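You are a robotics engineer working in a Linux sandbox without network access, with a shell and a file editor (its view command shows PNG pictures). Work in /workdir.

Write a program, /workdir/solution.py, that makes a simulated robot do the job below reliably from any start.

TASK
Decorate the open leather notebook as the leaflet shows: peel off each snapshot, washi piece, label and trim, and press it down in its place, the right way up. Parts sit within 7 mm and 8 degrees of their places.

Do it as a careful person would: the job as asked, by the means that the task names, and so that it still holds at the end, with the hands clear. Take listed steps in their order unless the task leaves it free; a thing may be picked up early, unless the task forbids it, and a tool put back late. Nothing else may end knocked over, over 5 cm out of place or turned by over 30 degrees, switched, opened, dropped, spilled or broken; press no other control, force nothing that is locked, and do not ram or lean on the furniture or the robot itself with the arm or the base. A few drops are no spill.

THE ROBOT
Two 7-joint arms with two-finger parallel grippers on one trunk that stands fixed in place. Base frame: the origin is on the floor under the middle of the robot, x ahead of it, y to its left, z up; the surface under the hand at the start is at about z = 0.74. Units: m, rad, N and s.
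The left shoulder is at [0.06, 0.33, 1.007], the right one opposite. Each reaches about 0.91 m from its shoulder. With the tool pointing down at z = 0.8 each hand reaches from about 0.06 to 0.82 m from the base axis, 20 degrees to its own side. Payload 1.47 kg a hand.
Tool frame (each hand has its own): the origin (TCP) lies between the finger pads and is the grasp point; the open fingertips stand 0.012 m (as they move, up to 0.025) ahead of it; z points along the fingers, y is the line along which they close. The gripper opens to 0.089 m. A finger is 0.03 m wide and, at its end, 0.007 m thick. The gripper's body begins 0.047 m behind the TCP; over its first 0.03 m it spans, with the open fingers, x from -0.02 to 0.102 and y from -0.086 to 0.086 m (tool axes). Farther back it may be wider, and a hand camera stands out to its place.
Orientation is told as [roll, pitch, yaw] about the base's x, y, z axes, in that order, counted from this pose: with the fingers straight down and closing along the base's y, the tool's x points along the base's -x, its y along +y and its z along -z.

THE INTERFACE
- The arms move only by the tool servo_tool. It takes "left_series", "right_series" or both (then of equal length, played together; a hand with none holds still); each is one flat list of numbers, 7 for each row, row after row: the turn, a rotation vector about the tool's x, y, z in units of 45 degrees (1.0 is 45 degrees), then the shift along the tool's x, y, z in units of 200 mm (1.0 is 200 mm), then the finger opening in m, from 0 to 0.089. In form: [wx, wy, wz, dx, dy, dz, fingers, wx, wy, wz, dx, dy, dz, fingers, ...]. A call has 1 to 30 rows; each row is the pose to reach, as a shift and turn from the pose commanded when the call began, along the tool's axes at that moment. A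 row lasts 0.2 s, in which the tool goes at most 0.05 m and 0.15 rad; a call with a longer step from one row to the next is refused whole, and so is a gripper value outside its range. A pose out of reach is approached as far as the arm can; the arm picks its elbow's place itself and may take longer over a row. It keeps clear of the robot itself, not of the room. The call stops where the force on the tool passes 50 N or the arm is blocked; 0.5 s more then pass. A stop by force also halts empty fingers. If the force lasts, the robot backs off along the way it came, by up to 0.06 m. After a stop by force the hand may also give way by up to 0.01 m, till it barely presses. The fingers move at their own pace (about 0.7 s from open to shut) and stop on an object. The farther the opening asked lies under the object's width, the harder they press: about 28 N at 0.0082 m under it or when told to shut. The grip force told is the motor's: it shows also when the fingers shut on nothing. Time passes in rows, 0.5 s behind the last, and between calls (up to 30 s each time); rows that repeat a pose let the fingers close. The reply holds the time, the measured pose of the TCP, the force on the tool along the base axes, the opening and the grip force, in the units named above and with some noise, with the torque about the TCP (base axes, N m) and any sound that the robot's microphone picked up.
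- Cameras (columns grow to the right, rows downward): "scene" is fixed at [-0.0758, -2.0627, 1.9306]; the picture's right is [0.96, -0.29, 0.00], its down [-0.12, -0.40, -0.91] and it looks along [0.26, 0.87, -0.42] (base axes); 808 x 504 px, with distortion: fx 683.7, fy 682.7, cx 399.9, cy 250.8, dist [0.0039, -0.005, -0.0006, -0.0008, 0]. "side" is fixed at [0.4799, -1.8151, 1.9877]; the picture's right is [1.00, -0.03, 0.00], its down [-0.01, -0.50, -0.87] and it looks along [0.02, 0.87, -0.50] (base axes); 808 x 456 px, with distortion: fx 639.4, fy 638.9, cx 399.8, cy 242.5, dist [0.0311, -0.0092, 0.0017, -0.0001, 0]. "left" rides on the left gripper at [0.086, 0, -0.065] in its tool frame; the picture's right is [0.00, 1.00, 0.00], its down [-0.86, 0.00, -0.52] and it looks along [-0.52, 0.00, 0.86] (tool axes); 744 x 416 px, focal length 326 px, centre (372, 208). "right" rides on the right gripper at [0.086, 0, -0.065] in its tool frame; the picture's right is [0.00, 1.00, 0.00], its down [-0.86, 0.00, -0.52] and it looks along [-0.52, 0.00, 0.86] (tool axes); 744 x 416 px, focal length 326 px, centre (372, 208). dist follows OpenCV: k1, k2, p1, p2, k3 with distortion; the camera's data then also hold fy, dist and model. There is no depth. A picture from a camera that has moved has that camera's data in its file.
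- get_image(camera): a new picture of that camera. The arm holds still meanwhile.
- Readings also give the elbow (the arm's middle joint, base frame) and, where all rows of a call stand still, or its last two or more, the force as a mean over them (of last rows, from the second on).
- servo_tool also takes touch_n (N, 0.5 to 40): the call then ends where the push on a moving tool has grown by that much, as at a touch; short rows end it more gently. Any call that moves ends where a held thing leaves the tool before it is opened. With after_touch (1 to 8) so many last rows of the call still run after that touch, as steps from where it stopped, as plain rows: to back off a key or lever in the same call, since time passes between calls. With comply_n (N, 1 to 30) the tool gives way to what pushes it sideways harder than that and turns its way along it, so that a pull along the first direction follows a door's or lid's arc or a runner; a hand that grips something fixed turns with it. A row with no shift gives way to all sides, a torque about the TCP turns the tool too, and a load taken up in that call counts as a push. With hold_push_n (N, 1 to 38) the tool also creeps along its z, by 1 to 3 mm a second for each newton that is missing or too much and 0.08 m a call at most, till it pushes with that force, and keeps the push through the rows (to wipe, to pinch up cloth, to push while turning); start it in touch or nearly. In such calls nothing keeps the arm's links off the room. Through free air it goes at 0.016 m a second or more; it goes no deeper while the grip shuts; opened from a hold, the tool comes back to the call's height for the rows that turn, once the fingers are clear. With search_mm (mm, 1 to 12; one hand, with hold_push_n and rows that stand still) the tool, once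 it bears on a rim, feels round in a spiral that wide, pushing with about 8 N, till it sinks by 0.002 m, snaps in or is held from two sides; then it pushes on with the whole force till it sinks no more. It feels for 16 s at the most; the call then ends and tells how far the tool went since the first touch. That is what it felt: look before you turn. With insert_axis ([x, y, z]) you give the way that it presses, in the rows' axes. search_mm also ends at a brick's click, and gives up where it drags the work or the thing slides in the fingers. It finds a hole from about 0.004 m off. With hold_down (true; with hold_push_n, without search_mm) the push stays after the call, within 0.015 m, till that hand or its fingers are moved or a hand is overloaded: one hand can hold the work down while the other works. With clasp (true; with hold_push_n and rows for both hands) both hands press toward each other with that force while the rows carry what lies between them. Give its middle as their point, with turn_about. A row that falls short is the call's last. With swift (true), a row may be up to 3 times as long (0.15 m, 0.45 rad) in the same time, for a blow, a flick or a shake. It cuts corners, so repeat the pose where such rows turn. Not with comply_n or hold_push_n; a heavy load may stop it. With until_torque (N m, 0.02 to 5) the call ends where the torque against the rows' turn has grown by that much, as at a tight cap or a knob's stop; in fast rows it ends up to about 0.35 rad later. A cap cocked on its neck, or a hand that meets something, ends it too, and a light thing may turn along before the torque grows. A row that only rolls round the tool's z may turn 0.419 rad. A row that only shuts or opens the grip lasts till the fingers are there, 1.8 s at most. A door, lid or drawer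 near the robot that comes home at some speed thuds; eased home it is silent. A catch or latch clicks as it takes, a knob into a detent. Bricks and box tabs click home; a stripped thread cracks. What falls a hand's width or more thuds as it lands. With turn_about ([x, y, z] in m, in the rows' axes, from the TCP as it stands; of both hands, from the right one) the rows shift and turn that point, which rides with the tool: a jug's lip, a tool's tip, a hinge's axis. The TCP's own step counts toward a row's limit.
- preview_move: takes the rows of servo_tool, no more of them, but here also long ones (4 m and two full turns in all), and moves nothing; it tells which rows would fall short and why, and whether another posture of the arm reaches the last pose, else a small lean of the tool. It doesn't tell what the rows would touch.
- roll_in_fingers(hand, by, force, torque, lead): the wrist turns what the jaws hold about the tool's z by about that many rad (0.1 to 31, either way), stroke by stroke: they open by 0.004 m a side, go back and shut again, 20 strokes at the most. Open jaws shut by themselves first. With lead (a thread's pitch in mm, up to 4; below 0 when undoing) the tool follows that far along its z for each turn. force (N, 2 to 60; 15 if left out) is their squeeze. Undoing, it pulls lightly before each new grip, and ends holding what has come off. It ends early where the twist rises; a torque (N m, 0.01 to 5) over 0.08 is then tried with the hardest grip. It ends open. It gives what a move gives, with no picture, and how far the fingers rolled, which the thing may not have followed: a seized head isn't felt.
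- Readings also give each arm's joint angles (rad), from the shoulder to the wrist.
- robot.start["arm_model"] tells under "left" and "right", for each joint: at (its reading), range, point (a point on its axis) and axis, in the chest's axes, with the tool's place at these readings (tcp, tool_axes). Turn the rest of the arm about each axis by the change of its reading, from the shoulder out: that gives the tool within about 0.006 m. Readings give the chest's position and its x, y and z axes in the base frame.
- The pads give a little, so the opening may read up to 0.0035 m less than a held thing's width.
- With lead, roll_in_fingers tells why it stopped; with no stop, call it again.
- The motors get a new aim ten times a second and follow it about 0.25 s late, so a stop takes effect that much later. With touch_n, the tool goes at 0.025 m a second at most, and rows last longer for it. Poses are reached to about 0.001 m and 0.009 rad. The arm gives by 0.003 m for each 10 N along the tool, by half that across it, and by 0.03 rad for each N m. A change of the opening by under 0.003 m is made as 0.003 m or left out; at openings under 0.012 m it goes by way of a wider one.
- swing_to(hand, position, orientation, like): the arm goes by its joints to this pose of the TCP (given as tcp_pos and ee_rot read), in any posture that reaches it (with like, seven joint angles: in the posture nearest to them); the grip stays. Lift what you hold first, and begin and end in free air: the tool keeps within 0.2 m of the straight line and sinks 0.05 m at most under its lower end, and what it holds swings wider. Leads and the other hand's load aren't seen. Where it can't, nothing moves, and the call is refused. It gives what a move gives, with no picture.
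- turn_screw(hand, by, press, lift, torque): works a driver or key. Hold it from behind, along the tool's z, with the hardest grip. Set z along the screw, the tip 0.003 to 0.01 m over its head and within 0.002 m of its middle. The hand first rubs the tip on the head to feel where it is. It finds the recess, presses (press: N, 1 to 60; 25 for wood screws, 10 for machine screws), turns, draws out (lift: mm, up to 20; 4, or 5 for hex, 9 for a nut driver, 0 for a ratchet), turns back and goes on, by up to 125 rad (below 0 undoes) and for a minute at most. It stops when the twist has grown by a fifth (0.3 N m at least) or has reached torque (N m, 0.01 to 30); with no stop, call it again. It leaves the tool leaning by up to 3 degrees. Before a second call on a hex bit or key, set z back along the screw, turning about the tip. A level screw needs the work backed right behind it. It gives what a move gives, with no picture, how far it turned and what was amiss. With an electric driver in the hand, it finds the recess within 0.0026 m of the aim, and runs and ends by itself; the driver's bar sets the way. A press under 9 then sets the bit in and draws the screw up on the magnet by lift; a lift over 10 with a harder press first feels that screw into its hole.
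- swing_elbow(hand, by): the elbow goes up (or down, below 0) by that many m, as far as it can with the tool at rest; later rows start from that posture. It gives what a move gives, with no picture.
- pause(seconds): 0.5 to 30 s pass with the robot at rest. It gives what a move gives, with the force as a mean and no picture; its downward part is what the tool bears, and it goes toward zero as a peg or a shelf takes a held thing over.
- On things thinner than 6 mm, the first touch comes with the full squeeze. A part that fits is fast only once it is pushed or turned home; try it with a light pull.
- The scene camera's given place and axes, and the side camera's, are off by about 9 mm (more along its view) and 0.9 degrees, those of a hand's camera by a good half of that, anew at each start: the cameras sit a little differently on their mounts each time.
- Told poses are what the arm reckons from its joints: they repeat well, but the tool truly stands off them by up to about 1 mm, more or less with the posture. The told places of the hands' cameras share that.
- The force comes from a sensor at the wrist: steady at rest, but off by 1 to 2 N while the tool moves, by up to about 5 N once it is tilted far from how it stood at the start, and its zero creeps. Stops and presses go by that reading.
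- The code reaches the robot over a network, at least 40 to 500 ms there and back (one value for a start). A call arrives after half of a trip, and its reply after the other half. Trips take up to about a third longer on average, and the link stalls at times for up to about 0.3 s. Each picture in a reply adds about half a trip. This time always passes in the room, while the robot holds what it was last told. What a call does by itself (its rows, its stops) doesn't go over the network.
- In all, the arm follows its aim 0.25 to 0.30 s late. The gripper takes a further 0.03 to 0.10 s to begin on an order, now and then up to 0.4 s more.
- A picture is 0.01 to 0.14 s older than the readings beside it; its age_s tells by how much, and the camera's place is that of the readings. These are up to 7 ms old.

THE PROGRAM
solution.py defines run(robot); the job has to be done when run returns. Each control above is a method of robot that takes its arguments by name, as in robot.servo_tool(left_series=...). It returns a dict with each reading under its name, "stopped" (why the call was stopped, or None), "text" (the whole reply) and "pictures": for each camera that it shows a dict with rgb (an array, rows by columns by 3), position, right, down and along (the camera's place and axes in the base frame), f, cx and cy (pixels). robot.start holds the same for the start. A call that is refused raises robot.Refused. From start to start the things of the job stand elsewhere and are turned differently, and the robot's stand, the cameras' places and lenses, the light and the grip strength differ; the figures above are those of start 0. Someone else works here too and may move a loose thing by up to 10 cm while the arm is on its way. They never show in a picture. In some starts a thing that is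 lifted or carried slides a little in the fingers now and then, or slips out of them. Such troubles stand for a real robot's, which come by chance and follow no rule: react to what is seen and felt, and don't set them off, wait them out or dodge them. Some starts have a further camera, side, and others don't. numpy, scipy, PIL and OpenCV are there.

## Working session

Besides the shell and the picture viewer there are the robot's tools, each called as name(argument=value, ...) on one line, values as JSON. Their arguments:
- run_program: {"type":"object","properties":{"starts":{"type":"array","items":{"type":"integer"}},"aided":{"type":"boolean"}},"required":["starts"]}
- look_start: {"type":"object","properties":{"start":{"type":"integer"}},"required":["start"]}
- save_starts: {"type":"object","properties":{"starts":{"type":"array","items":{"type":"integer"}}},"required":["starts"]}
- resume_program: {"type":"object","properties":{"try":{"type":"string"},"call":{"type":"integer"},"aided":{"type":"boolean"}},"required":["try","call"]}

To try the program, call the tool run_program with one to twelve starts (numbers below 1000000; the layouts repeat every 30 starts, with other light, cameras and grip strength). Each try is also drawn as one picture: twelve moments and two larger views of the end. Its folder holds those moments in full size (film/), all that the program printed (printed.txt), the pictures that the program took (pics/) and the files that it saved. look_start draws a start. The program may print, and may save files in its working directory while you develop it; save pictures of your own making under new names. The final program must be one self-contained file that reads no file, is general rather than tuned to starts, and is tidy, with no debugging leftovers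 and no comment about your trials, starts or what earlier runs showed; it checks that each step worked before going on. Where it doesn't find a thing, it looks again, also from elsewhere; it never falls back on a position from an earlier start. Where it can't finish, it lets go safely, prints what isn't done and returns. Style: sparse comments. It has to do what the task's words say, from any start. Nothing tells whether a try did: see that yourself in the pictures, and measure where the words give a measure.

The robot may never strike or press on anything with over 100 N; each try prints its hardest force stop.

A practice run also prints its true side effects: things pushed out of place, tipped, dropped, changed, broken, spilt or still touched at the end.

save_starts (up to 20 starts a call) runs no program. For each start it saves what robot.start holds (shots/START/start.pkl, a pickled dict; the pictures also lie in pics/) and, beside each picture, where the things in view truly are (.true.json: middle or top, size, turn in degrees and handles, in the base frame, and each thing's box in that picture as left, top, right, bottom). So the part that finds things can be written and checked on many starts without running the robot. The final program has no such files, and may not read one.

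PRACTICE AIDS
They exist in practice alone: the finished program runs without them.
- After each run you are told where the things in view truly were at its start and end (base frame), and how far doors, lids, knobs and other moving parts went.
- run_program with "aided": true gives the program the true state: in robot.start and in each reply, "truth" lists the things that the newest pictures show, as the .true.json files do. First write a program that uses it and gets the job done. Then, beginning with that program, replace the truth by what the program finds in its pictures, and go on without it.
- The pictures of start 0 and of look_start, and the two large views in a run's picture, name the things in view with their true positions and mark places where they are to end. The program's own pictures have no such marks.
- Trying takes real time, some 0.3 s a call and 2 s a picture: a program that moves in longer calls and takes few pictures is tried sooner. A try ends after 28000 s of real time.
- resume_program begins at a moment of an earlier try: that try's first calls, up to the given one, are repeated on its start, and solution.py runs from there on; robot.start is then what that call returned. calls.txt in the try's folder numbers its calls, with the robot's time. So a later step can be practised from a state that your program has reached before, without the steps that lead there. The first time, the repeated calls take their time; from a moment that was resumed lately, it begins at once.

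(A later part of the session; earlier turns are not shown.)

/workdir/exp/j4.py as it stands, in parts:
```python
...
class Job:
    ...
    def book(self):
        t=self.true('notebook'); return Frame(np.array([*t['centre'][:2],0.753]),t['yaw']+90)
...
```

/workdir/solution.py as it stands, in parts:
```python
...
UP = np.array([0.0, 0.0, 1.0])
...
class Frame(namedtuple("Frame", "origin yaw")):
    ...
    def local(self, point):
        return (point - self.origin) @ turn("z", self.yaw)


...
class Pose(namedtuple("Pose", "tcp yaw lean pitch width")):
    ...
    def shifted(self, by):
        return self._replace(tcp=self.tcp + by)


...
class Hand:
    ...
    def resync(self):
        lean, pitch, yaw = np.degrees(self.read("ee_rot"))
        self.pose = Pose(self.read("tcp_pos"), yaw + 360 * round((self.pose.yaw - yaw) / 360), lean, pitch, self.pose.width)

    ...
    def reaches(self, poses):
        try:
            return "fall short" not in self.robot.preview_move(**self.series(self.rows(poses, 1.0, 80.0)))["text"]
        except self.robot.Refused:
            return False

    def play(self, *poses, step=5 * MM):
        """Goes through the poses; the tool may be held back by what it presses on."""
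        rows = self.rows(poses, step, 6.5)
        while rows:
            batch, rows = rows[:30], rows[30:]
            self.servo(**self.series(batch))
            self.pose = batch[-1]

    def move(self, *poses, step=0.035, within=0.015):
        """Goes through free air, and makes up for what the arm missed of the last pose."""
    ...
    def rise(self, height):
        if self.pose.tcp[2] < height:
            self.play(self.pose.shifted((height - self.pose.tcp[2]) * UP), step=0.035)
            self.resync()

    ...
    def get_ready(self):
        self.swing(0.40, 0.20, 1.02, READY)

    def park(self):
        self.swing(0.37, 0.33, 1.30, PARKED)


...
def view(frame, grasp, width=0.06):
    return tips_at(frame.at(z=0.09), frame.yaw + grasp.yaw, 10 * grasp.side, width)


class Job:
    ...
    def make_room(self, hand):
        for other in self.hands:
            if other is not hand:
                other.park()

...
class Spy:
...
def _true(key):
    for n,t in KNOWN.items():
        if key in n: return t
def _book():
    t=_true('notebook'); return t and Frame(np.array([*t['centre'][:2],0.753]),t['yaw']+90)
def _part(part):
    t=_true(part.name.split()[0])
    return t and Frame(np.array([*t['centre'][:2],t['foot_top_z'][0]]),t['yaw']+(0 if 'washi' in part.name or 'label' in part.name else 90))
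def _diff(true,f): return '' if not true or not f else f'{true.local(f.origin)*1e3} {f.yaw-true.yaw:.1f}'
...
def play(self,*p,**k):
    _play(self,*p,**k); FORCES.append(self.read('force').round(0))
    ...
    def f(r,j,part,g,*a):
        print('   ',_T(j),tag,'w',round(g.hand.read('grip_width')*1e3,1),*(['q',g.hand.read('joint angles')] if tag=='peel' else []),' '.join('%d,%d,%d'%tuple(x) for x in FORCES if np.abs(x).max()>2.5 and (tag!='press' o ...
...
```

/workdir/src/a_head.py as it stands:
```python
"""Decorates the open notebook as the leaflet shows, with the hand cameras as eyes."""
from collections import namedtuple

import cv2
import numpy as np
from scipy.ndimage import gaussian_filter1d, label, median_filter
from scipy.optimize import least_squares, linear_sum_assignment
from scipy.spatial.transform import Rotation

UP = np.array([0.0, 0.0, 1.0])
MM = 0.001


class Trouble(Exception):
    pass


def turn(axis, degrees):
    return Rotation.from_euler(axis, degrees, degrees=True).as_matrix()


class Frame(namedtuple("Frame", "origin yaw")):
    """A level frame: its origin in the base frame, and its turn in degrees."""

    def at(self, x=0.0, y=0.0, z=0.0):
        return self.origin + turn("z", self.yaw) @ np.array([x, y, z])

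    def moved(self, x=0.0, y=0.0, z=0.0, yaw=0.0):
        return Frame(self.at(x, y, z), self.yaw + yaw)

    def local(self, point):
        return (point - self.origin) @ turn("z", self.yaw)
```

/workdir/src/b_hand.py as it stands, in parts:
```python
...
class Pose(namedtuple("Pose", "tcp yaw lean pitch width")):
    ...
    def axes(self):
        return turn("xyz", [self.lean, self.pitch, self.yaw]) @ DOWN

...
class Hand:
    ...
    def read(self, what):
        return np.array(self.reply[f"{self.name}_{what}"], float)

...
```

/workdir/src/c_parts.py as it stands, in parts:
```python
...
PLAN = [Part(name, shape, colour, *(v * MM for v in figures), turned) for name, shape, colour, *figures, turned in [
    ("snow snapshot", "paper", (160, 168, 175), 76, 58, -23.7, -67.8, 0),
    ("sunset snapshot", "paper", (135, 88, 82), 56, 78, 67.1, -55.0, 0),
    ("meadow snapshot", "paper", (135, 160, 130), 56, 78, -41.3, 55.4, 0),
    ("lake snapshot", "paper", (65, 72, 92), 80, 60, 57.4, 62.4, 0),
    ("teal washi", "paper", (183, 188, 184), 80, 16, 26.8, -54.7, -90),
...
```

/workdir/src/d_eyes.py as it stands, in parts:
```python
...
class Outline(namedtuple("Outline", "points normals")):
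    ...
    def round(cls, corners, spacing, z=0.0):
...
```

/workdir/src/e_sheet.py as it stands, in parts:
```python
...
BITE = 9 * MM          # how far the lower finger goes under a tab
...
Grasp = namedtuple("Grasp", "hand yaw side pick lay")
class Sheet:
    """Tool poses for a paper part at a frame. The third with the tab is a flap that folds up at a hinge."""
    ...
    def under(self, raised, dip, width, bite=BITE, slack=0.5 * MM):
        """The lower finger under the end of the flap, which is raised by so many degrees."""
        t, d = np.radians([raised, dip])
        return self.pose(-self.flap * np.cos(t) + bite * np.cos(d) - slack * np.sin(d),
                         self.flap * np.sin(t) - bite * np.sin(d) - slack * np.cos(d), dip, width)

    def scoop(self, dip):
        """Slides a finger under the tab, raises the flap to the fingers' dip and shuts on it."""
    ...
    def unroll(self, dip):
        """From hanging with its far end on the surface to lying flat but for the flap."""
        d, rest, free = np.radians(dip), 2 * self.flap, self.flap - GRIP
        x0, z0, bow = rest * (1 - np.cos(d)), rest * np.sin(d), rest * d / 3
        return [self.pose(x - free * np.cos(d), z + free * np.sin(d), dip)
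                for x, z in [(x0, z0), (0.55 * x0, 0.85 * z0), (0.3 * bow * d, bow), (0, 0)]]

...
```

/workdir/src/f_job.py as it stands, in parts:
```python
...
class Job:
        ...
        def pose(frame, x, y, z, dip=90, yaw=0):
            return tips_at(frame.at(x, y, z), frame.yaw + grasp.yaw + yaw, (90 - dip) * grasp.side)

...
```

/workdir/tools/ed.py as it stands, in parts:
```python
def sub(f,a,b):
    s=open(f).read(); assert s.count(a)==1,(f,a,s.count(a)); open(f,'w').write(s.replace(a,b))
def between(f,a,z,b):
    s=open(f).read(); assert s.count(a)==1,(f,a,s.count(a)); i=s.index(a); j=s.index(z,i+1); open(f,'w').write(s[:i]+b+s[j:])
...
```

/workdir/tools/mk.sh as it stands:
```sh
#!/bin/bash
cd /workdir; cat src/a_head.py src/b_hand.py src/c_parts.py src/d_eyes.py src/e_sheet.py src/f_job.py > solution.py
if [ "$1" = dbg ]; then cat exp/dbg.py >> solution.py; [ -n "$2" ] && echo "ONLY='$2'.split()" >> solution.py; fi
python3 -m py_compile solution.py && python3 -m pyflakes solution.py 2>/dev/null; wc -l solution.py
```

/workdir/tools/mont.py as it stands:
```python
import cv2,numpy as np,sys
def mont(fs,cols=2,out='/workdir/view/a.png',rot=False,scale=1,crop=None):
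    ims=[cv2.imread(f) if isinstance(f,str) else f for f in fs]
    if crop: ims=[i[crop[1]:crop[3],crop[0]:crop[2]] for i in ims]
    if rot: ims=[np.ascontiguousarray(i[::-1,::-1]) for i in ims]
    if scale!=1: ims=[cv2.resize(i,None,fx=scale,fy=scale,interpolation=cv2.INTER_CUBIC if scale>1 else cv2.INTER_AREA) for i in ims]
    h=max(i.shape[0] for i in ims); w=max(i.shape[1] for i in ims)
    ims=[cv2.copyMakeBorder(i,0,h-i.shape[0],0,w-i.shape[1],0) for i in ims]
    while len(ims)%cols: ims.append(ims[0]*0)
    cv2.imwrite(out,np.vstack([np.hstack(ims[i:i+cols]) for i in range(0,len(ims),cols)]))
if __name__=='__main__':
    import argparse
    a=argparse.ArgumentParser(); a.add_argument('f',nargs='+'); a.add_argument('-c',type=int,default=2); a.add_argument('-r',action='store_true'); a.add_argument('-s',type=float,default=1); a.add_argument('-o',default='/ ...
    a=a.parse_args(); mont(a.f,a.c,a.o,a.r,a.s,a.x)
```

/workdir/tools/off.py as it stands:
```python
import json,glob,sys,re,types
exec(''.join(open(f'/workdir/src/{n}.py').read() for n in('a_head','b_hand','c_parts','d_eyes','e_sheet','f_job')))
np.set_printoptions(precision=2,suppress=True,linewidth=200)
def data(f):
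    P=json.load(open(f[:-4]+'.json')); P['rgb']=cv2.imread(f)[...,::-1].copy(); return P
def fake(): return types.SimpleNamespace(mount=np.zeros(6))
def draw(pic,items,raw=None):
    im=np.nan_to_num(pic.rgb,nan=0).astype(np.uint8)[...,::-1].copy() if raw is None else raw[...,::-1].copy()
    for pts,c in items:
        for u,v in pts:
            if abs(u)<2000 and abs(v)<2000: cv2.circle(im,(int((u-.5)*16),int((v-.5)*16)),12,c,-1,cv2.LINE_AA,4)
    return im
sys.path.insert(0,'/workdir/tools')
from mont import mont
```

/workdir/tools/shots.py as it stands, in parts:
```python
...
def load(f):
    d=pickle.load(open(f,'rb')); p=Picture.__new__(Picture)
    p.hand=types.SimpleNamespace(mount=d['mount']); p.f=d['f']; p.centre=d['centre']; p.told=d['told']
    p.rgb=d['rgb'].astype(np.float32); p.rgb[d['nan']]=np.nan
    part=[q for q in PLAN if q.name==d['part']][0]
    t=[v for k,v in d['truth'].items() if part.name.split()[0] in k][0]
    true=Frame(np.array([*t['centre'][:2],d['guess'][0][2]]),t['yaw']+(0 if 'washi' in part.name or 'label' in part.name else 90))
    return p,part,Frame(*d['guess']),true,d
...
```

```bash
cd /workdir && cat > exp/mani.py <<'E'
exec(open('/workdir/tools/off.py').read())
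import pickle
START=pickle.load(open('/workdir/shots/0/start.pkl','rb'))
class Arm:
    def __init__(self,start,name):
        m=start['arm_model'][name]; chest=np.array(start['chest axes']); o=np.array(start['chest position'])
        self.at=np.array(m['at']); self.low,self.high=np.array(m['range']).T
        self.points=o+np.array([*m['point'],m['tcp']])@chest
        self.axes=np.array(m['axis'])@chest; self.tool=(np.array(m['tool_axes'])@chest).T
    def chain(self,q):
        R=np.tile(np.eye(3),(len(q),1,1)); P=[np.tile(self.points[0],(len(q),1))]; A=[]
        for k in range(7):
            A.append(R@self.axes[k])
            R=R@Rotation.from_rotvec(np.outer(q[:,k]-self.at[k],self.axes[k])).as_matrix()
            P.append(P[-1]+R@(self.points[k+1]-self.points[k]))
        return np.stack(P,1),np.stack(A,1),R@self.tool
    def solve(self,pose,q,n=12,lock=None):
        for _ in range(n):
            P,A,R=self.chain(q)
            e=np.c_[pose.tcp-P[:,7],.3*Rotation.from_matrix(pose.axes@R.transpose(0,2,1)).as_rotvec()]
            J=np.concatenate([np.cross(A,P[:,7:]-P[:,:7]),.3*A],2)
            if lock is not None: J[:,lock]=0
            dq=(J@np.linalg.solve(J.transpose(0,2,1)@J+1e-4*np.eye(6),e[...,None]))[...,0]
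            q=np.clip(q+dq/np.maximum(1,np.abs(dq).max(1,keepdims=True)/.5),self.low,self.high)
        return q,np.linalg.norm(e,axis=1)<1e-3,P,J
ARMS={h:Arm(START,h) for h in('left','right')}
XY=dict(lake=(58,297),meadow=(46,192),sunset=(46,-192),snow=(56,-297),yellow=(45,382),pink=(45,-382),beige=(-92,215),teal=(-92,165),red=(-92,-165),blue=(-92,-215),wax=(-103,290),gold=(-102,360),purple=(-103,-290),mint=(-103,-360))
NS=[(.44,-.05),(.44,0),(.44,.05),(.44,.1),(.49,-.05),(.49,0),(.49,.05),(.49,.1),(.49,.15),(.54,-.05),(.54,.05),(.54,.1),(.59,0),(.59,.05),(.59,.1),(.59,.15)]
PART={p.name.split()[0]:p for p in PLAN}
def src(N,k): v=XY[k]; return Frame(np.array([*N,.753]),0.).moved(v[0]*MM,v[1]*MM,.066 if v[0]>0 else .034)
def show(N,k,h,side,dip):
    sign=1 if h=='left' else -1
    g=Grasp(None,180*sign+90*side,side,dip,68); pose=Sheet(PART[k],src(N,k),g).scoop(dip)[0]
    rng=np.random.default_rng(0); a=ARMS[h]
    q=rng.uniform([-1.5,-1.2,-1.5,1.5,-3,-1.5,-3],[1.5,.8,1.5,3,3,2.5,3],(400,7))
    q,ok,P,J=a.solve(pose,q,40); ok&=(np.abs(q[:,[0,2]])<1.8).all(1)
    sv=np.linalg.svd(J,compute_uv=False)[:,-1]
    print(N,k,h,side,dip,ok.sum()); seen=set()
    for i in sorted(np.flatnonzero(ok),key=lambda i:(round(q[i,6]/2),q[i,2])):
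        key=tuple(np.round(q[i]/[9,9,.35,9,1.5,1.5,1.5]).astype(int))
        if key in seen: continue
        seen.add(key)
        print('  ',q[i],'elbow',P[i,3],'wrist',P[i,5],'sv %.3f'%sv[i])
if __name__=='__main__':
    for a in [((.44,.1),'teal','left',1,58),((.44,.1),'teal','left',1,68),((.44,.1),'teal','right',1,58)]: show(*a)
E
python3 exp/mani.py
```

```text
(0.44, 0.1) teal left 1 58 94
   [-0.24 -0.64  0.29  3.09 -2.19 -0.18 -2.42] elbow [-0.07  0.28  1.27] wrist [0.21 0.32 1.06] sv 0.033
   [-0.22 -0.62  0.31  3.06 -2.28 -0.17 -2.3 ] elbow [-0.06  0.29  1.27] wrist [0.21 0.32 1.06] sv 0.037
   [-0.18 -0.59  0.35  3.02 -2.47 -0.16 -2.03] elbow [-0.06  0.29  1.28] wrist [0.22 0.3  1.07] sv 0.047
   [-0.09 -0.54  0.53  2.95 -2.93 -0.16 -1.32] elbow [-0.05  0.29  1.28] wrist [0.23 0.25 1.07] sv 0.056
   [-1.28 -1.84  1.37  3.16 -1.24 -1.66 -2.77] elbow [0.03 0.04 0.94] wrist [0.19 0.34 1.04] sv 0.063
   [-0.03 -0.51  0.65  2.94  3.05 -0.15 -0.86] elbow [-0.05  0.29  1.28] wrist [0.21 0.22 1.06] sv 0.051
   [ 0.44 -0.44  0.71  3.15  1.96 -0.24  0.71] elbow [-0.04  0.34  1.29] wrist [0.12 0.21 1.  ] sv 0.018
   [ 0.01 -0.5   0.71  2.95  2.89 -0.16 -0.6 ] elbow [-0.05  0.3   1.28] wrist [0.2  0.2  1.05] sv 0.046
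(0.44, 0.1) teal left 1 68 110
   [ 0.02 -0.31  0.42  2.77  3.02 -0.3  -1.01] elbow [0.02 0.31 1.3 ] wrist [0.27 0.22 1.08] sv 0.043
   [-0.15 -0.33  0.49  2.77 -3.05 -0.3  -1.3 ] elbow [0.01 0.3  1.3 ] wrist [0.28 0.24 1.08] sv 0.045
   [-0.25 -0.36  0.53  2.78 -2.9  -0.31 -1.51] elbow [0.01 0.29 1.3 ] wrist [0.28 0.26 1.08] sv 0.047
   [-0.65 -0.51  0.68  2.88 -2.27 -0.4  -2.31] elbow [-0.01  0.24  1.28] wrist [0.27 0.32 1.07] sv 0.052
   [-0.67 -0.52  0.69  2.89 -2.25 -0.41 -2.34] elbow [-0.01  0.23  1.28] wrist [0.26 0.32 1.07] sv 0.052
   [-0.94 -0.72  0.88  2.96 -1.93 -0.61 -2.67] elbow [-0.01  0.17  1.25] wrist [0.25 0.33 1.07] sv 0.059
   [ 1.64 -0.51 -0.82  2.97  1.87 -0.68  0.36] elbow [0.11 0.44 1.28] wrist [0.19 0.19 1.04] sv 0.061
   [ 1.28 -0.37 -0.49  2.93  2.06 -0.51  0.18] elbow [0.07 0.4  1.3 ] wrist [0.2  0.19 1.05] sv 0.047
   [ 0.88 -0.3  -0.15  2.88  2.29 -0.4  -0.07] elbow [0.04 0.36 1.3 ] wrist [0.22 0.19 1.05] sv 0.039
   [ 0.43 -0.28  0.18  2.82  2.6  -0.33 -0.46] elbow [0.03 0.34 1.3 ] wrist [0.24 0.2  1.07] sv 0.038
(0.44, 0.1) teal right 1 58 118
   [ 1.77  0.75 -0.54  1.63 -0.28  0.74  0.01] elbow [ 0.04 -0.1   1.19] wrist [0.17 0.19 1.03] sv 0.099
   [ 1.71  0.73 -0.47  1.63 -0.35  0.75  0.05] elbow [ 0.05 -0.1   1.19] wrist [0.17 0.19 1.03] sv 0.099
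   [ 1.44  0.68 -0.13  1.61 -0.64  0.84  0.21] elbow [ 0.1  -0.11  1.2 ] wrist [0.18 0.19 1.04] sv 0.101
   [ 1.32  0.68  0.03  1.6  -0.76  0.88  0.27] elbow [ 0.11 -0.11  1.2 ] wrist [0.18 0.19 1.04] sv 0.103
   [ 1.21  0.69  0.18  1.59 -0.86  0.93  0.32] elbow [ 0.13 -0.12  1.2 ] wrist [0.18 0.19 1.04] sv 0.104
   [ 0.95  0.75  0.53  1.57 -1.09  1.08  0.41] elbow [ 0.17 -0.12  1.19] wrist [0.19 0.2  1.05] sv 0.105
   [ 0.73  0.89  0.88  1.55 -1.33  1.26  0.47] elbow [ 0.22 -0.13  1.16] wrist [0.19 0.2  1.05] sv 0.106
   [-0.98 -2.02  1.1   1.54  1.68  1.58 -0.82] elbow [-0.05 -0.08  0.9 ] wrist [0.12 0.21 1.  ] sv 0.112
   [ 0.56  1.18  1.29  1.54 -1.67  1.57  0.49] elbow [ 0.27 -0.14  1.1 ] wrist [0.19 0.2  1.05] sv 0.113
   [-0.91 -1.86  1.3   1.54  1.5   1.41 -0.82] elbow [-0.07 -0.07  0.94] wrist [0.12 0.21 1.  ] sv 0.111
   [-0.87 -1.53  1.63  1.56  1.13  1.11 -0.75] elbow [-0.09 -0.07  1.02] wrist [0.12 0.21 1.  ] sv 0.107
   [ 0.51  1.54  1.64  1.57 -2.05  1.89  0.41] elbow [ 0.29 -0.14  1.02] wrist [0.19 0.2  1.05] sv 0.120
   [-0.87 -1.51  1.64  1.56  1.1   1.09 -0.75] elbow [-0.09 -0.07  1.02] wrist [0.12 0.21 1.  ] sv 0.107
```

```bash
cd /workdir && cat > exp/steep.py <<'E'
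def run(robot):
    spy=Spy(robot); job=Job(spy); L,R=job.hands
    R.park(); L.get_ready(); spy.get_image(camera='left'); spy.get_image(camera='scene')
    job.book=_book()
    for name,dip in [('teal',76),('beige',76)]:
        part=[p for p in PLAN if name in p.name][0]; g=Grasp(L,270,1,dip,dip)
        L.move(view(job.book.moved(-.092,.19,.034),g)); spy.get_image(camera='left')
        s=_part(part); print(name,s,_true(name))
        start,*scoop=Sheet(part,s,g).scoop(dip)
        L.move(start.shifted(.03*UP)); L.move(start,step=.015,within=1.5*MM)
        for p in scoop:
            L.play(p); spy.get_image(camera='left'); t=_true(name)
            print('  ',spy.n,'w',round(L.read('grip_width')*1e3,1),'F',L.read('force'),'miss',(L.read('tcp_pos')-p.tcp)*1e3,_diff(s,_part(part)),t['tilt'],t['foot_top_z'],L.read('joint angles'))
        L.play(L.pose._replace(width=.04)); L.rise(.9)
E
tools/mk.sh dbg && cat exp/steep.py >> solution.py
```

```text
935 solution.py
```

run_program(starts=[4], aided=true)

```text
start 4: the program ran to its end; ended at 48 s after 57 calls; force stops 0; side effects: none; picture: runs/063_start4/film.png
truly, at the start (base frame, m): small lake snapshot middle [0.498, 0.397, 0.819], turned -90.0 degrees; small meadow snapshot middle [0.486, 0.292, 0.819], turned -90.0 degrees; small sunset snapshot middle [0.486, -0.092, 0.819], turned -90.0 degrees; small snow snapshot middle [0.496, -0.197, 0.819], turned -90.0 degrees; long beige washi piece middle [0.348, 0.315, 0.787], turned 0.0 degrees; long teal washi piece middle [0.348, 0.265, 0.787], turned 0.0 degrees; long red washi piece middle [0.348, -0.065, 0.787], turned 0.0 degrees; long blue washi piece middle [0.348, -0.115, 0.787], turned 0.0 degrees; yellow caption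 label middle [0.485, 0.482, 0.819], turned 0.0 degrees; pink caption label middle [0.485, -0.282, 0.819], turned 0.0 degrees; stick-on wax seal middle [0.337, 0.39, 0.79], turned -90.0 degrees; stick-on gold star middle [0.338, 0.46, 0.79], turned -90.0 degrees; stick-on purple heart middle [0.337, -0.19, 0.79], turned -90.0 degrees; stick-on mint button middle [0.337, -0.26, 0.79], turned -90.0 degrees; sticker project board middle [0.405, 0.1, 0.779], turned -90.0 degrees; open leather notebook middle [0.44, 0.1, 0.75], turned -90.0 degrees
truly, at the end (base frame, m): small lake snapshot middle [0.498, 0.397, 0.819], turned -90.0 degrees; small meadow snapshot middle [0.486, 0.292, 0.819], turned -90.0 degrees; small sunset snapshot middle [0.486, -0.092, 0.819], turned -90.0 degrees; small snow snapshot middle [0.496, -0.197, 0.819], turned -90.0 degrees; long beige washi piece middle [0.356, 0.315, 0.787], turned 0.0 degrees; long teal washi piece middle [0.355, 0.265, 0.787], turned 0.0 degrees; long red washi piece middle [0.348, -0.065, 0.787], turned 0.0 degrees; long blue washi piece middle [0.348, -0.115, 0.787], turned 0.0 degrees; yellow caption label middle [0.485, 0.482, 0.819], turned 0.0 degrees; pink caption label middle [0.485, -0.282, 0.819], turned 0.0 degrees; stick-on wax seal middle [0.337, 0.39, 0.79], turned -90.0 degrees; stick-on gold star middle [0.338, 0.46, 0.79], turned -90.0 degrees; stick-on purple heart middle [0.337, -0.19, 0.79], turned -90.0 degrees; stick-on mint button middle [0.337, -0.26, 0.79], turned -90.0 degrees; sticker project board middle [0.405, 0.1, 0.779], turned -90.0 degrees; open leather notebook middle [0.44, 0.1, 0.75], turned -90.0 degrees
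1 0.5] miss [-0.   0.1 -1. ] [0. 0. 0.] 0.0 0 [0.787, 0.787] [ 0.1 -0.5  0.3  3.1  0.2  0.3  1.7]
   15 w 44.8 F [-0.3 -0.3  0.2] miss [-0.4  0.1 -1. ] [0. 0. 0.] 0.0 0 [0.787, 0.787] [ 0.1 -0.5  0.3  3.1  0.2  0.3  1.7]
   17 w 45.2 F [-2.9 -0.7  0.7] miss [-0.5  0.2 -0.8] [0. 0. 0.] 0.0 0 [0.787, 0.792] [ 0.1 -0.5  0.3  3.1  0.2  0.3  1.7]
   19 w 37.2 F [-0.5  0.   0.3] miss [ 0.3  0.2 -0.5] [7. 0. 0.] 0.0 0 [0.787, 0.787] [ 0.1 -0.6  0.3  3.1  0.2  0.4  1.7]
   21 w 29.6 F [-0.2  0.   0.2] miss [ 0.3 -0.2 -0.3] [7. 0. 0.] 0.0 0 [0.787, 0.787] [ 0.1 -0.6  0.3  3.1  0.2  0.4  1.7]
   23 w 21.6 F [-0.1 -0.4  0.3] miss [-0.  -0.6 -0.7] [7. 0. 0.] 0.0 0 [0.787, 0.787] [ 0.1 -0.6  0.3  3.1  0.2  0.4  1.7]
   25 w 12.4 F [0.1 0.  0.5] miss [-0.  -0.6 -0.7] [7. 0. 0.] 0.0 0 [0.787, 0.787] [ 0.1 -0.6  0.3  3.1  0.2  0.4  1.7]
   27 w 0.0 F [ 0.  -0.1  0.4] miss [-0.  -0.6 -0.7] [7. 0. 0.] 0.0 0 [0.787, 0.787] [ 0.1 -0.6  0.3  3.1  0.2  0.4  1.7]
   29 w 0.0 F [ 0.1 -0.3  0.4] miss [-0.  -0.6 -0.7] [7. 0. 0.] 0.0 0 [0.787, 0.787] [ 0.1 -0.6  0.3  3.1  0.2  0.4  1.7]
beige Frame(origin=array([0.3, 0.3, 0.8]), yaw=0.0) {'name': 'long beige washi piece', 'centre': [0.348, 0.315, 0.787], 'size': [0.08, 0.016, 0.0], 'yaw': 0.0, 'tilt': 0, 'foot_top_z': [0.787, 0.787]}
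   37 w 44.8 F [0. 0. 0.] miss [-0.2 -0.3 -0.5] [0. 0. 0.] 0.0 0 [0.787, 0.787] [-0.  -0.5  0.2  3.2  0.3  0.3  1.5]
   39 w 44.8 F [ 0.  -0.3  0. ] miss [ 0.5 -1.  -1. ] [0. 0. 0.] 0.0 0 [0.787, 0.787] [-0.  -0.5  0.2  3.2  0.3  0.3  1.5]
   41 w 44.8 F [-0.7 -0.1  0. ] miss [-0.5 -0.8 -0.9] [0. 0. 0.] 0.0 0 [0.787, 0.788] [-0.  -0.6  0.2  3.1  0.3  0.3  1.5]
   43 w 45.2 F [-2.4 -0.7  0.6] miss [-0.7 -0.5 -0.7] [0. 0. 0.] 0.0 0 [0.787, 0.792] [-0.  -0.6  0.2  3.1  0.3  0.3  1.5]
   45 w 37.2 F [-0.4 -0.2  0.1] miss [-0.1 -0.2 -0.1] [8. 0. 0.] 0.0 0 [0.787, 0.787] [-0.  -0.6  0.2  3.1  0.3  0.4  1.5]
   47 w 29.1 F [-0.2 -0.2  0.5] miss [ 0.6 -0.3 -0.7] [8. 0. 0.] 0.0 0 [0.787, 0.787] [-0.1 -0.6  0.2  3.1  0.3  0.4  1.5]
   49 w 21.2 F [-0.2 -0.3  0.2] miss [-0.2 -0.4 -0.5] [8. 0. 0.] 0.0 0 [0.787, 0.787] [-0.1 -0.7  0.2  3.1  0.2  0.4  1.5]
   51 w 12.4 F [-0.1 -0.3  0.4] miss [-0.1 -0.4 -0.5] [8. 0. 0.] 0.0 0 [0.787, 0.787] [-0.1 -0.7  0.2  3.1  0.2  0.4  1.5]
   53 w 0.0 F [-0.3 -0.3  0.3] miss [-0.1 -0.4 -0.5] [8. 0. 0.] 0.0 0 [0.787, 0.787] [-0.1 -0.7  0.2  3.1  0.2  0.4  1.5]
   55 w 0.0 F [-0.1 -0.2  0.3] miss [-0.1 -0.4 -0.5] [8. 0. 0.] 0.0 0 [0.787, 0.787] [-0.1 -0.7  0.2  3.1  0.2  0.4  1.5]
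```

```bash
cd /workdir && cat tools/ed.py && python3 - <<'E'
exec(open('tools/ed.py').read())
between(S,'    def under(','    def unroll(','''    def under(self, raised, dip, width, bite=BITE, ahead=0.0):
        """The lower finger under the end of the flap, which is raised by so many degrees."""
        t, d = np.radians([raised, dip])
        return self.pose(ahead - self.flap * np.cos(t) + bite * np.cos(d), self.flap * np.sin(t) - bite * np.sin(d), dip, width)

    def scoop(self, dip):
        """Raises the flap on one finger and shuts on it. The tab would jam if it had to slide up the pad,
        so the finger comes from deep below, and moves as for a part that lies a little farther off."""
        behind, ahead, d = 3 * MM, 1.5 * MM, np.radians(dip)
        deep = BITE + (behind + ahead) / np.cos(d)
        gap = 3 * MM + (deep * np.sin(d) + 1.5 * MM) / np.cos(d)
        way = [self.under(0, dip, gap, bite, -behind) for bite in (-10 * MM, deep)]
        way += [self.under(raised, dip, gap, ahead=ahead) for raised in np.arange(0, dip - 15, 10)]
        way += [self.under(dip - 12, dip, width) for width in np.arange(gap, 0.012, -0.008)]
        return way + [self.under(dip, dip, 0.0)._replace(width=width) for width in (0.012, 0.0, 0.0)]

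''')
E
sed -n 20,45p src/e_sheet.py
cat > exp/steep.py <<'E'
def run(robot):
    spy=Spy(robot); job=Job(spy); L,R=job.hands
    R.park(); L.get_ready(); spy.get_image(camera='left'); spy.get_image(camera='scene')
    job.book=_book()
    for h,name,dip,e in [(L,'teal',70,1.5),(L,'beige',70,-1.5),(L,'meadow',62,1.5),(L,'lake',62,-1.5),(L,'yellow',62,1.5),(R,'sunset',55,-1.5),(R,'snow',62,1.5),(R,'pink',68,-1.5),(R,'red',62,2.5),(R,'blue',62,-2.5)]:
        job.make_room(h); h.get_ready()
        part=[p for p in PLAN if name in p.name][0]; side=1 if part.turn else -h.sign; g=Grasp(h,180*h.sign+90*side,side,dip,dip)
        s=_part(part); print(name,dip,e)
        start,*scoop=Sheet(part,s.moved(-e*MM),g).scoop(dip)
        h.move(start.shifted(.03*UP)); h.move(start,step=.015,within=1.5*MM); f0=h.read('force'); out=[]
        for ps in [scoop[:2],scoop[2:3],scoop[3:5],scoop[5:-3],scoop[-3:]]:
            h.play(*ps); spy.get_image(camera=h.name); t=_true(name); f=h.read('force')-f0
            out.append('%.1f,%.1f|%d,%d'%(f[0],f[2],round(s.local(_part(part).origin)[0]*1e3),round((t['foot_top_z'][1]-s.origin[2])*1e3)))
        print('   ',*out,'w',round(h.read('grip_width')*1e3,1),h.read('joint angles'))
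        h.play(h.pose._replace(width=.03)); h.play(h.pose.shifted(-.03*h.pose.axes[:,2])); h.rise(.95); h.move(view(s,g))
E
tools/mk.sh dbg && cat exp/steep.py >> solution.py
```

```text
def sub(f,a,b):
    s=open(f).read(); assert s.count(a)==1,(f,a,s.count(a)); open(f,'w').write(s.replace(a,b))
def between(f,a,z,b):
    s=open(f).read(); assert s.count(a)==1,(f,a,s.count(a)); i=s.index(a); j=s.index(z,i+1); open(f,'w').write(s[:i]+b+s[j:])
A,B,C,D,S,J=[f'/workdir/src/{n}.py' for n in('a_head','b_hand','c_parts','d_eyes','e_sheet','f_job')]
        self.yaw, self.side = frame.yaw + grasp.yaw, grasp.side

    def pose(self, x, z, dip, width=0.0):
        return tips_at(self.hinge.at(x, 0, z), self.yaw, (90 - dip) * self.side, width, self.side)

    def under(self, raised, dip, width, bite=BITE, ahead=0.0):
        """The lower finger under the end of the flap, which is raised by so many degrees."""
        t, d = np.radians([raised, dip])
        return self.pose(ahead - self.flap * np.cos(t) + bite * np.cos(d), self.flap * np.sin(t) - bite * np.sin(d), dip, width)

    def scoop(self, dip):
        """Raises the flap on one finger and shuts on it. The tab would jam if it had to slide up the pad,
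        so the finger comes from deep below, and moves as for a part that lies a little farther off."""
        behind, ahead, d = 3 * MM, 1.5 * MM, np.radians(dip)
        deep = BITE + (behind + ahead) / np.cos(d)
        gap = 3 * MM + (deep * np.sin(d) + 1.5 * MM) / np.cos(d)
        way = [self.under(0, dip, gap, bite, -behind) for bite in (-10 * MM, deep)]
        way += [self.under(raised, dip, gap, ahead=ahead) for raised in np.arange(0, dip - 15, 10)]
        way += [self.under(dip - 12, dip, width) for width in np.arange(gap, 0.012, -0.008)]
        return way + [self.under(dip, dip, 0.0)._replace(width=width) for width in (0.012, 0.0, 0.0)]

    def unroll(self, dip):
        """From hanging with its far end on the surface to lying flat but for the flap."""
        d, rest, free = np.radians(dip), 2 * self.flap, self.flap - GRIP
        x0, z0, bow = rest * (1 - np.cos(d)), rest * np.sin(d), rest * d / 3
        return [self.pose(x - free * np.cos(d), z + free * np.sin(d), dip)
935 solution.py
```

run_program(starts=[1], aided=true)

```text
start 1: the program ran to its end; ended at 252 s after 181 calls; force stops 0; side effects: none; picture: runs/064_start1/film.png
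truly, at the start (base frame, m): small lake snapshot middle [0.598, 0.397, 0.819], turned -90.0 degrees; small meadow snapshot middle [0.586, 0.292, 0.819], turned -90.0 degrees; small sunset snapshot middle [0.586, -0.092, 0.819], turned -90.0 degrees; small snow snapshot middle [0.596, -0.197, 0.819], turned -90.0 degrees; long beige washi piece middle [0.448, 0.315, 0.787], turned 0.0 degrees; long teal washi piece middle [0.448, 0.265, 0.787], turned 0.0 degrees; long red washi piece middle [0.448, -0.065, 0.787], turned 0.0 degrees; long blue washi piece middle [0.448, -0.115, 0.787], turned 0.0 degrees; yellow caption label middle [0.585, 0.482, 0.819], turned 0.0 degrees; pink caption label middle [0.585, -0.282, 0.819], turned 0.0 degrees; stick-on wax seal middle [0.437, 0.39, 0.79], turned -90.0 degrees; stick-on gold star middle [0.438, 0.46, 0.79], turned -90.0 degrees; stick-on purple heart middle [0.437, -0.19, 0.79], turned -90.0 degrees; stick-on mint button middle [0.437, -0.26, 0.79], turned -90.0 degrees; sticker project board middle [0.505, 0.1, 0.779], turned -90.0 degrees; open leather notebook middle [0.54, 0.1, 0.75], turned -90.0 degrees
truly, at the end (base frame, m): small lake snapshot middle [0.602, 0.397, 0.82], turned -90.0 degrees; small meadow snapshot middle [0.586, 0.292, 0.819], turned -90.0 degrees; small sunset snapshot middle [0.586, -0.092, 0.819], turned -90.0 degrees; small snow snapshot middle [0.612, -0.197, 0.821], turned -91.0 degrees; long beige washi piece middle [0.463, 0.315, 0.787], turned -1.0 degrees; long teal washi piece middle [0.457, 0.316, 0.788], turned 0.0 degrees; long red washi piece middle [0.445, -0.064, 0.789], turned 0.0 degrees; long blue washi piece middle [0.449, -0.115, 0.787], turned 0.0 degrees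; yellow caption label middle [0.58, 0.482, 0.821], turned 0.0 degrees; pink caption label middle [0.433, -0.07, 0.789], turned -3.0 degrees; stick-on wax seal middle [0.437, 0.39, 0.79], turned -90.0 degrees; stick-on gold star middle [0.438, 0.46, 0.79], turned -90.0 degrees; stick-on purple heart middle [0.437, -0.19, 0.79], turned -90.0 degrees; stick-on mint button middle [0.437, -0.26, 0.79], turned -90.0 degrees; sticker project board middle [0.505, 0.1, 0.779], turned -90.0 degrees; open leather notebook middle [0.54, 0.1, 0.75], turned -90.0 degrees
teal 70 1.5
    0.6,-0.1|0,0 -0.1,-0.6|0,5 0.2,0.1|2,14 0.1,-0.1|5,22 0.6,0.5|8,25 w 0.4 [-0.2 -0.2  0.4  2.9  0.1  0.1  1.8]
beige 70 -1.5
    -0.3,-0.3|9,0 -0.3,-0.1|12,0 0.1,-0.1|16,0 -0.1,0.0|16,0 0.0,0.1|16,0 w 0.0 [-0.1 -0.2  0.2  2.9  0.1  0.1  1.5]
meadow 62 1.5
    0.0,0.4|0,1 -0.1,-0.2|0,4 -0.3,0.1|1,10 -0.6,-0.3|3,14 2.3,0.5|4,17 w 0.4 [ 0.3  0.1 -0.2  2.5 -0.1  0.  -1.4]
lake 62 -1.5
    -0.5,0.0|0,4 -0.1,-0.1|0,8 0.1,-0.1|2,16 0.0,0.1|5,22 -0.3,1.0|8,25 w 0.4 [ 0.4  0.1 -0.5  2.4  0.7  0.1 -2.3]
yellow 62 1.5
    0.4,-0.8|0,0 -0.1,-1.0|0,4 0.4,-0.4|1,9 0.1,-0.7|3,14 -0.1,-0.2|3,15 w 0.4 [ 0.   0.2 -0.2  2.4  0.9  0.2  0.5]
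sunset 55 -1.5
    -0.2,0.2|0,4 0.0,0.1|0,6 -0.8,-0.2|2,12 -0.1,-0.3|3,14 -2.2,0.4|4,16 w 0.4 [ 0.4  0.3 -0.   2.2 -1.2  0.3  0. ]
snow 62 1.5
    -0.2,-0.2|0,2 -0.2,0.0|0,6 -0.6,-0.5|2,15 0.0,0.1|16,4 -0.3,0.2|16,4 w 0.0 [ 0.3  0.1 -0.1  2.4 -0.7  0.1 -0.7]
pink 68 -1.5
    0.2,0.0|1,6 0.1,-0.2|1,9 0.1,0.3|4,14 0.2,0.2|7,19 0.0,-0.1|6,20 w 0.4 [ 0.3  0.1 -0.2  2.4 -0.1  0.2 -1.4]
red 62 2.5
    -0.1,0.3|0,3 -0.3,0.2|0,6 -0.2,-0.1|1,15 -0.1,0.2|5,23 -0.4,0.0|4,26 w 0.8 [ 0.4  0.   0.2  2.6 -1.1  0.3  0.1]
blue 62 -2.5
    0.0,-0.1|0,24 0.0,-0.1|0,12 -0.3,-0.1|1,0 0.0,-0.1|1,0 0.2,-0.2|1,0 w 0.0 [ 0.3 -0.   0.2  2.6 -1.2  0.2  0.1]
```

```bash
cd /workdir && python3 - <<'E'
exec(open('tools/ed.py').read())
between(S,'        way += [self.under(raised, dip, gap, ahead=ahead)','    def unroll(','''        way += [self.under(raised, dip, gap, ahead=ahead) for raised in np.linspace(0, dip - 15, 6)]
        way += [self.under(dip - 5, dip, width) for width in [gap, *np.arange(gap, 0.012, -0.004)]]
        return way + [self.under(dip, dip, 0.0)._replace(width=width) for width in (0.012, 0.0, 0.0)]

''')
E
cat > exp/steep.py <<'E'
def run(robot):
    spy=Spy(robot); job=Job(spy); L,R=job.hands
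    R.park(); L.get_ready(); spy.get_image(camera='left'); spy.get_image(camera='scene')
    job.book=_book()
    for h,name in [(L,'teal'),(L,'beige'),(L,'meadow'),(L,'lake'),(L,'yellow'),(R,'sunset'),(R,'snow'),(R,'pink'),(R,'red'),(R,'blue')]:
        job.make_room(h); h.get_ready()
        part=[p for p in PLAN if name in p.name][0]; side=1 if part.turn else -h.sign
        s=_part(part); out=[]
        for dip,e in [(60,-2),(60,1.5),(68,-2),(68,1.5),(68,2.5)]:
            g=Grasp(h,180*h.sign+90*side,side,dip,dip)
            start,*scoop=Sheet(part,s.moved(-e*MM),g).scoop(dip)
            h.move(start.shifted(.02*UP)); h.move(start,step=.015,within=1.5*MM); f0=h.read('force')
            h.play(*scoop[:-3]); spy.get_image(camera=h.name); t=_true(name); f=h.read('force')-f0
            x=round(s.local(_part(part).origin)[0]*1e3); z=round((t['foot_top_z'][1]-s.origin[2])*1e3)
            out.append('%.1f,%.1f|%d,%d'%(f[0],f[2],x,z))
            h.play(*scoop[:-3][::-1],start,start.shifted(.02*UP))
            if z<10: break
        print(name,*out,h.read('joint angles'))
        h.rise(.95); h.move(view(s,g))
E
tools/mk.sh dbg && cat exp/steep.py >> solution.py
```

```text
935 solution.py
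```

run_program(starts=[1], aided=true)

```text
start 1: the program ran to its end; ended at 651 s after 239 calls; force stops 0; side effects: none; picture: runs/065_start1/film.png
truly, at the start (base frame, m): small lake snapshot middle [0.598, 0.397, 0.819], turned -90.0 degrees; small meadow snapshot middle [0.586, 0.292, 0.819], turned -90.0 degrees; small sunset snapshot middle [0.586, -0.092, 0.819], turned -90.0 degrees; small snow snapshot middle [0.596, -0.197, 0.819], turned -90.0 degrees; long beige washi piece middle [0.448, 0.315, 0.787], turned 0.0 degrees; long teal washi piece middle [0.448, 0.265, 0.787], turned 0.0 degrees; long red washi piece middle [0.448, -0.065, 0.787], turned 0.0 degrees; long blue washi piece middle [0.448, -0.115, 0.787], turned 0.0 degrees; yellow caption label middle [0.585, 0.482, 0.819], turned 0.0 degrees; pink caption label middle [0.585, -0.282, 0.819], turned 0.0 degrees; stick-on wax seal middle [0.437, 0.39, 0.79], turned -90.0 degrees; stick-on gold star middle [0.438, 0.46, 0.79], turned -90.0 degrees; stick-on purple heart middle [0.437, -0.19, 0.79], turned -90.0 degrees; stick-on mint button middle [0.437, -0.26, 0.79], turned -90.0 degrees; sticker project board middle [0.505, 0.1, 0.779], turned -90.0 degrees; open leather notebook middle [0.54, 0.1, 0.75], turned -90.0 degrees
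truly, at the end (base frame, m): small lake snapshot middle [0.614, 0.395, 0.822], turned -90.0 degrees; small meadow snapshot middle [0.586, 0.292, 0.819], turned -90.0 degrees; small sunset snapshot middle [0.586, -0.092, 0.819], turned -90.0 degrees; small snow snapshot middle [0.596, -0.197, 0.819], turned -90.0 degrees; long beige washi piece middle [0.445, 0.314, 0.788], turned -2.0 degrees; long teal washi piece middle [0.448, 0.265, 0.787], turned 0.0 degrees; long red washi piece middle [0.444, -0.064, 0.788], turned 2.0 degrees; long blue washi piece middle [0.442, -0.114, 0.787], turned 2.0 degrees; yellow caption label middle [0.585, 0.482, 0.819], turned 0.0 degrees; pink caption label middle [0.559, -0.262, 0.747], turned 149.0 degrees; stick-on wax seal middle [0.437, 0.39, 0.79], turned -90.0 degrees; stick-on gold star middle [0.438, 0.46, 0.79], turned -90.0 degrees; stick-on purple heart middle [0.437, -0.19, 0.79], turned -90.0 degrees; stick-on mint button middle [0.437, -0.26, 0.79], turned -90.0 degrees; sticker project board middle [0.505, 0.1, 0.779], turned -90.0 degrees; open leather notebook middle [0.54, 0.1, 0.75], turned -90.0 degrees
teal 0.0,-0.4|6,23 -0.2,0.2|8,22 0.0,-0.4|-2,0 [-0.6 -0.4  1.   2.8  0.8  0.3  1.2]
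beige -0.2,0.0|10,24 0.1,-0.8|6,22 0.3,-0.5|7,34 0.1,0.3|6,31 -0.4,0.3|7,30 [-0.3 -0.4  0.4  2.9  0.5  0.2  1.3]
meadow -1.0,-0.6|4,17 -0.2,-0.1|3,15 -1.2,-1.2|6,18 -0.7,-0.5|4,17 -0.9,-0.4|4,16 [ 0.4  0.1 -0.3  2.4 -0.   0.3 -1.4]
lake 0.0,-0.2|6,23 -0.4,0.2|8,22 -0.8,0.4|16,7 [ 0.5  0.1 -0.6  2.4  0.3  0.3 -2. ]
yellow -0.5,-0.3|3,20 -0.7,0.3|3,13 -0.3,-0.1|5,16 0.0,0.1|4,15 0.0,-0.4|4,14 [ 0.1  0.1 -0.4  2.3  0.4  0.4  0.9]
sunset 0.1,-0.1|0,0 [ 0.4  0.2  0.   2.3 -0.8  0.3 -0.4]
snow -0.6,0.2|1,1 [ 0.3  0.1 -0.1  2.4 -0.7  0.2 -0.7]
pink 0.0,-0.2|5,16 0.4,0.0|3,18 -0.2,0.1|-5,3 [ 0.3  0.1 -0.2  2.4 -0.1  0.3 -1.4]
red -0.1,0.2|7,23 0.1,0.3|8,22 0.2,0.2|7,35 0.6,0.2|5,31 -0.2,0.0|7,31 [ 0.4 -0.   0.3  2.5 -0.7  0.4 -0.3]
blue 0.0,0.1|9,26 -0.4,-0.1|5,28 0.4,0.1|7,34 -0.1,-0.2|6,31 -0.3,-0.3|7,31 [ 0.4 -0.1  0.2  2.7 -0.6  0.3 -0.5]
```

```bash
cd /workdir && python3 - <<'E'
exec(open('tools/ed.py').read())
sub(S,'''        way = [self.under(0, dip, gap, bite, -behind) for bite in (-10 * MM, deep)]
''','''        way = [self.under(0, dip, gap, bite, -2 * behind) for bite in (-8 * MM, 4 * MM)]
        way += [self.under(0, dip, gap, deep, -behind)] * 2
''')
E
cat > exp/drift.py <<'E'
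class Arm:
    def __init__(self,start,name):
        m=start['arm_model'][name]; chest=np.array(start['chest axes']); o=np.array(start['chest position'])
        self.at=np.array(m['at']); self.low,self.high=np.array(m['range']).T
        self.points=o+np.array([*m['point'],m['tcp']])@chest
        self.axes=np.array(m['axis'])@chest; self.tool=(np.array(m['tool_axes'])@chest).T
    def chain(self,q):
        R=np.tile(np.eye(3),(len(q),1,1)); P=[np.tile(self.points[0],(len(q),1))]; A=[]
        for k in range(7):
            A.append(R@self.axes[k])
            R=R@Rotation.from_rotvec(np.outer(q[:,k]-self.at[k],self.axes[k])).as_matrix()
            P.append(P[-1]+R@(self.points[k+1]-self.points[k]))
        return np.stack(P,1),np.stack(A,1),R@self.tool
    def solve(self,pose,q,n=12):
        for _ in range(n):
            P,A,R=self.chain(q)
            e=np.c_[pose.tcp-P[:,7],.3*Rotation.from_matrix(pose.axes@R.transpose(0,2,1)).as_rotvec()]
            J=np.concatenate([np.cross(A,P[:,7:]-P[:,:7]),.3*A],2)
            dq=(J@np.linalg.solve(J.transpose(0,2,1)@J+1e-4*np.eye(6),e[...,None]))[...,0]
            q=np.clip(q+dq/np.maximum(1,np.abs(dq).max(1,keepdims=True)/.5),self.low,self.high)
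        return q,np.linalg.norm(e,axis=1)<1e-3,P,J
def run(robot):
    np.set_printoptions(precision=2)
    job=Job(robot); L,R=job.hands; log=[]
    part=[p for p in PLAN if 'teal' in p.name][0]
    for h,y,side,dip in [(L,.115,-1,56),(L,.165,-1,62),(L,.165,1,62),(L,.265,1,68),(R,.265,1,62),(R,.315,1,68),(R,.315,1,62),(R,-.215,1,62)]:
        job.make_room(h); h.get_ready(); arm=Arm(robot.start,h.name)
        g=Grasp(h,180*h.sign+90*side,side,dip,dip); s=Frame(np.array([.348,y,.787]),0.)
        start,*scoop=Sheet(part,s,g).scoop(dip); top=start.shifted(.08*UP)
        q=np.random.default_rng(0).uniform([-1.2,-1,-1.2,1.5,-2,0,-3],[1.6,.8,1.2,3,2,1.5,3],(200,7))
        q,ok,P,J=arm.solve(top,q,30); ok&=(np.abs(q[:,[0,2]])<1.8).all(1)&(np.abs(q[:,[4,6]])<2.6).all(1)&(P[:,3,2]>1.12)&(q[:,5]>0)
        q=q[ok]; q=q[np.argsort(q[:,2])]; print(h.name,y,side,dip,len(q))
        for q0 in q[np.linspace(0,len(q)-1,5).astype(int)[1:4]] if len(q) else []:
            try:
                h.rise(.93)
                h.reply=robot.swing_to(hand=h.name,position=top.tcp.tolist(),orientation=np.radians([top.lean,0,(top.yaw+180)%360-180]).tolist(),like=q0.tolist())
                h.pose=top; h.resync(); a=h.read('joint angles'); pv=h.reaches([start,scoop[1]]); m=q0[None]
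                h.move(start,within=.003); b=h.read('joint angles'); 
                h.play(*scoop); c=h.read('joint angles'); el=h.read('elbow')
                for p in [start,*scoop]: m=arm.solve(p,m,6)[0]
                print('  like',q0,'\n   got',a-q0,pv,'\n   end',c,'drift',c-m[0],'elbow',el)
                log.append((h.name,q0,a,b,c))
                h.move(top)
            except (Trouble,robot.Refused) as e: print('  like',q0,str(e)[:150])
        h.rise(.95); h.move(view(s.moved(.05),g))
E
tools/mk.sh && cat exp/drift.py >> solution.py
```

```text
840 solution.py
```

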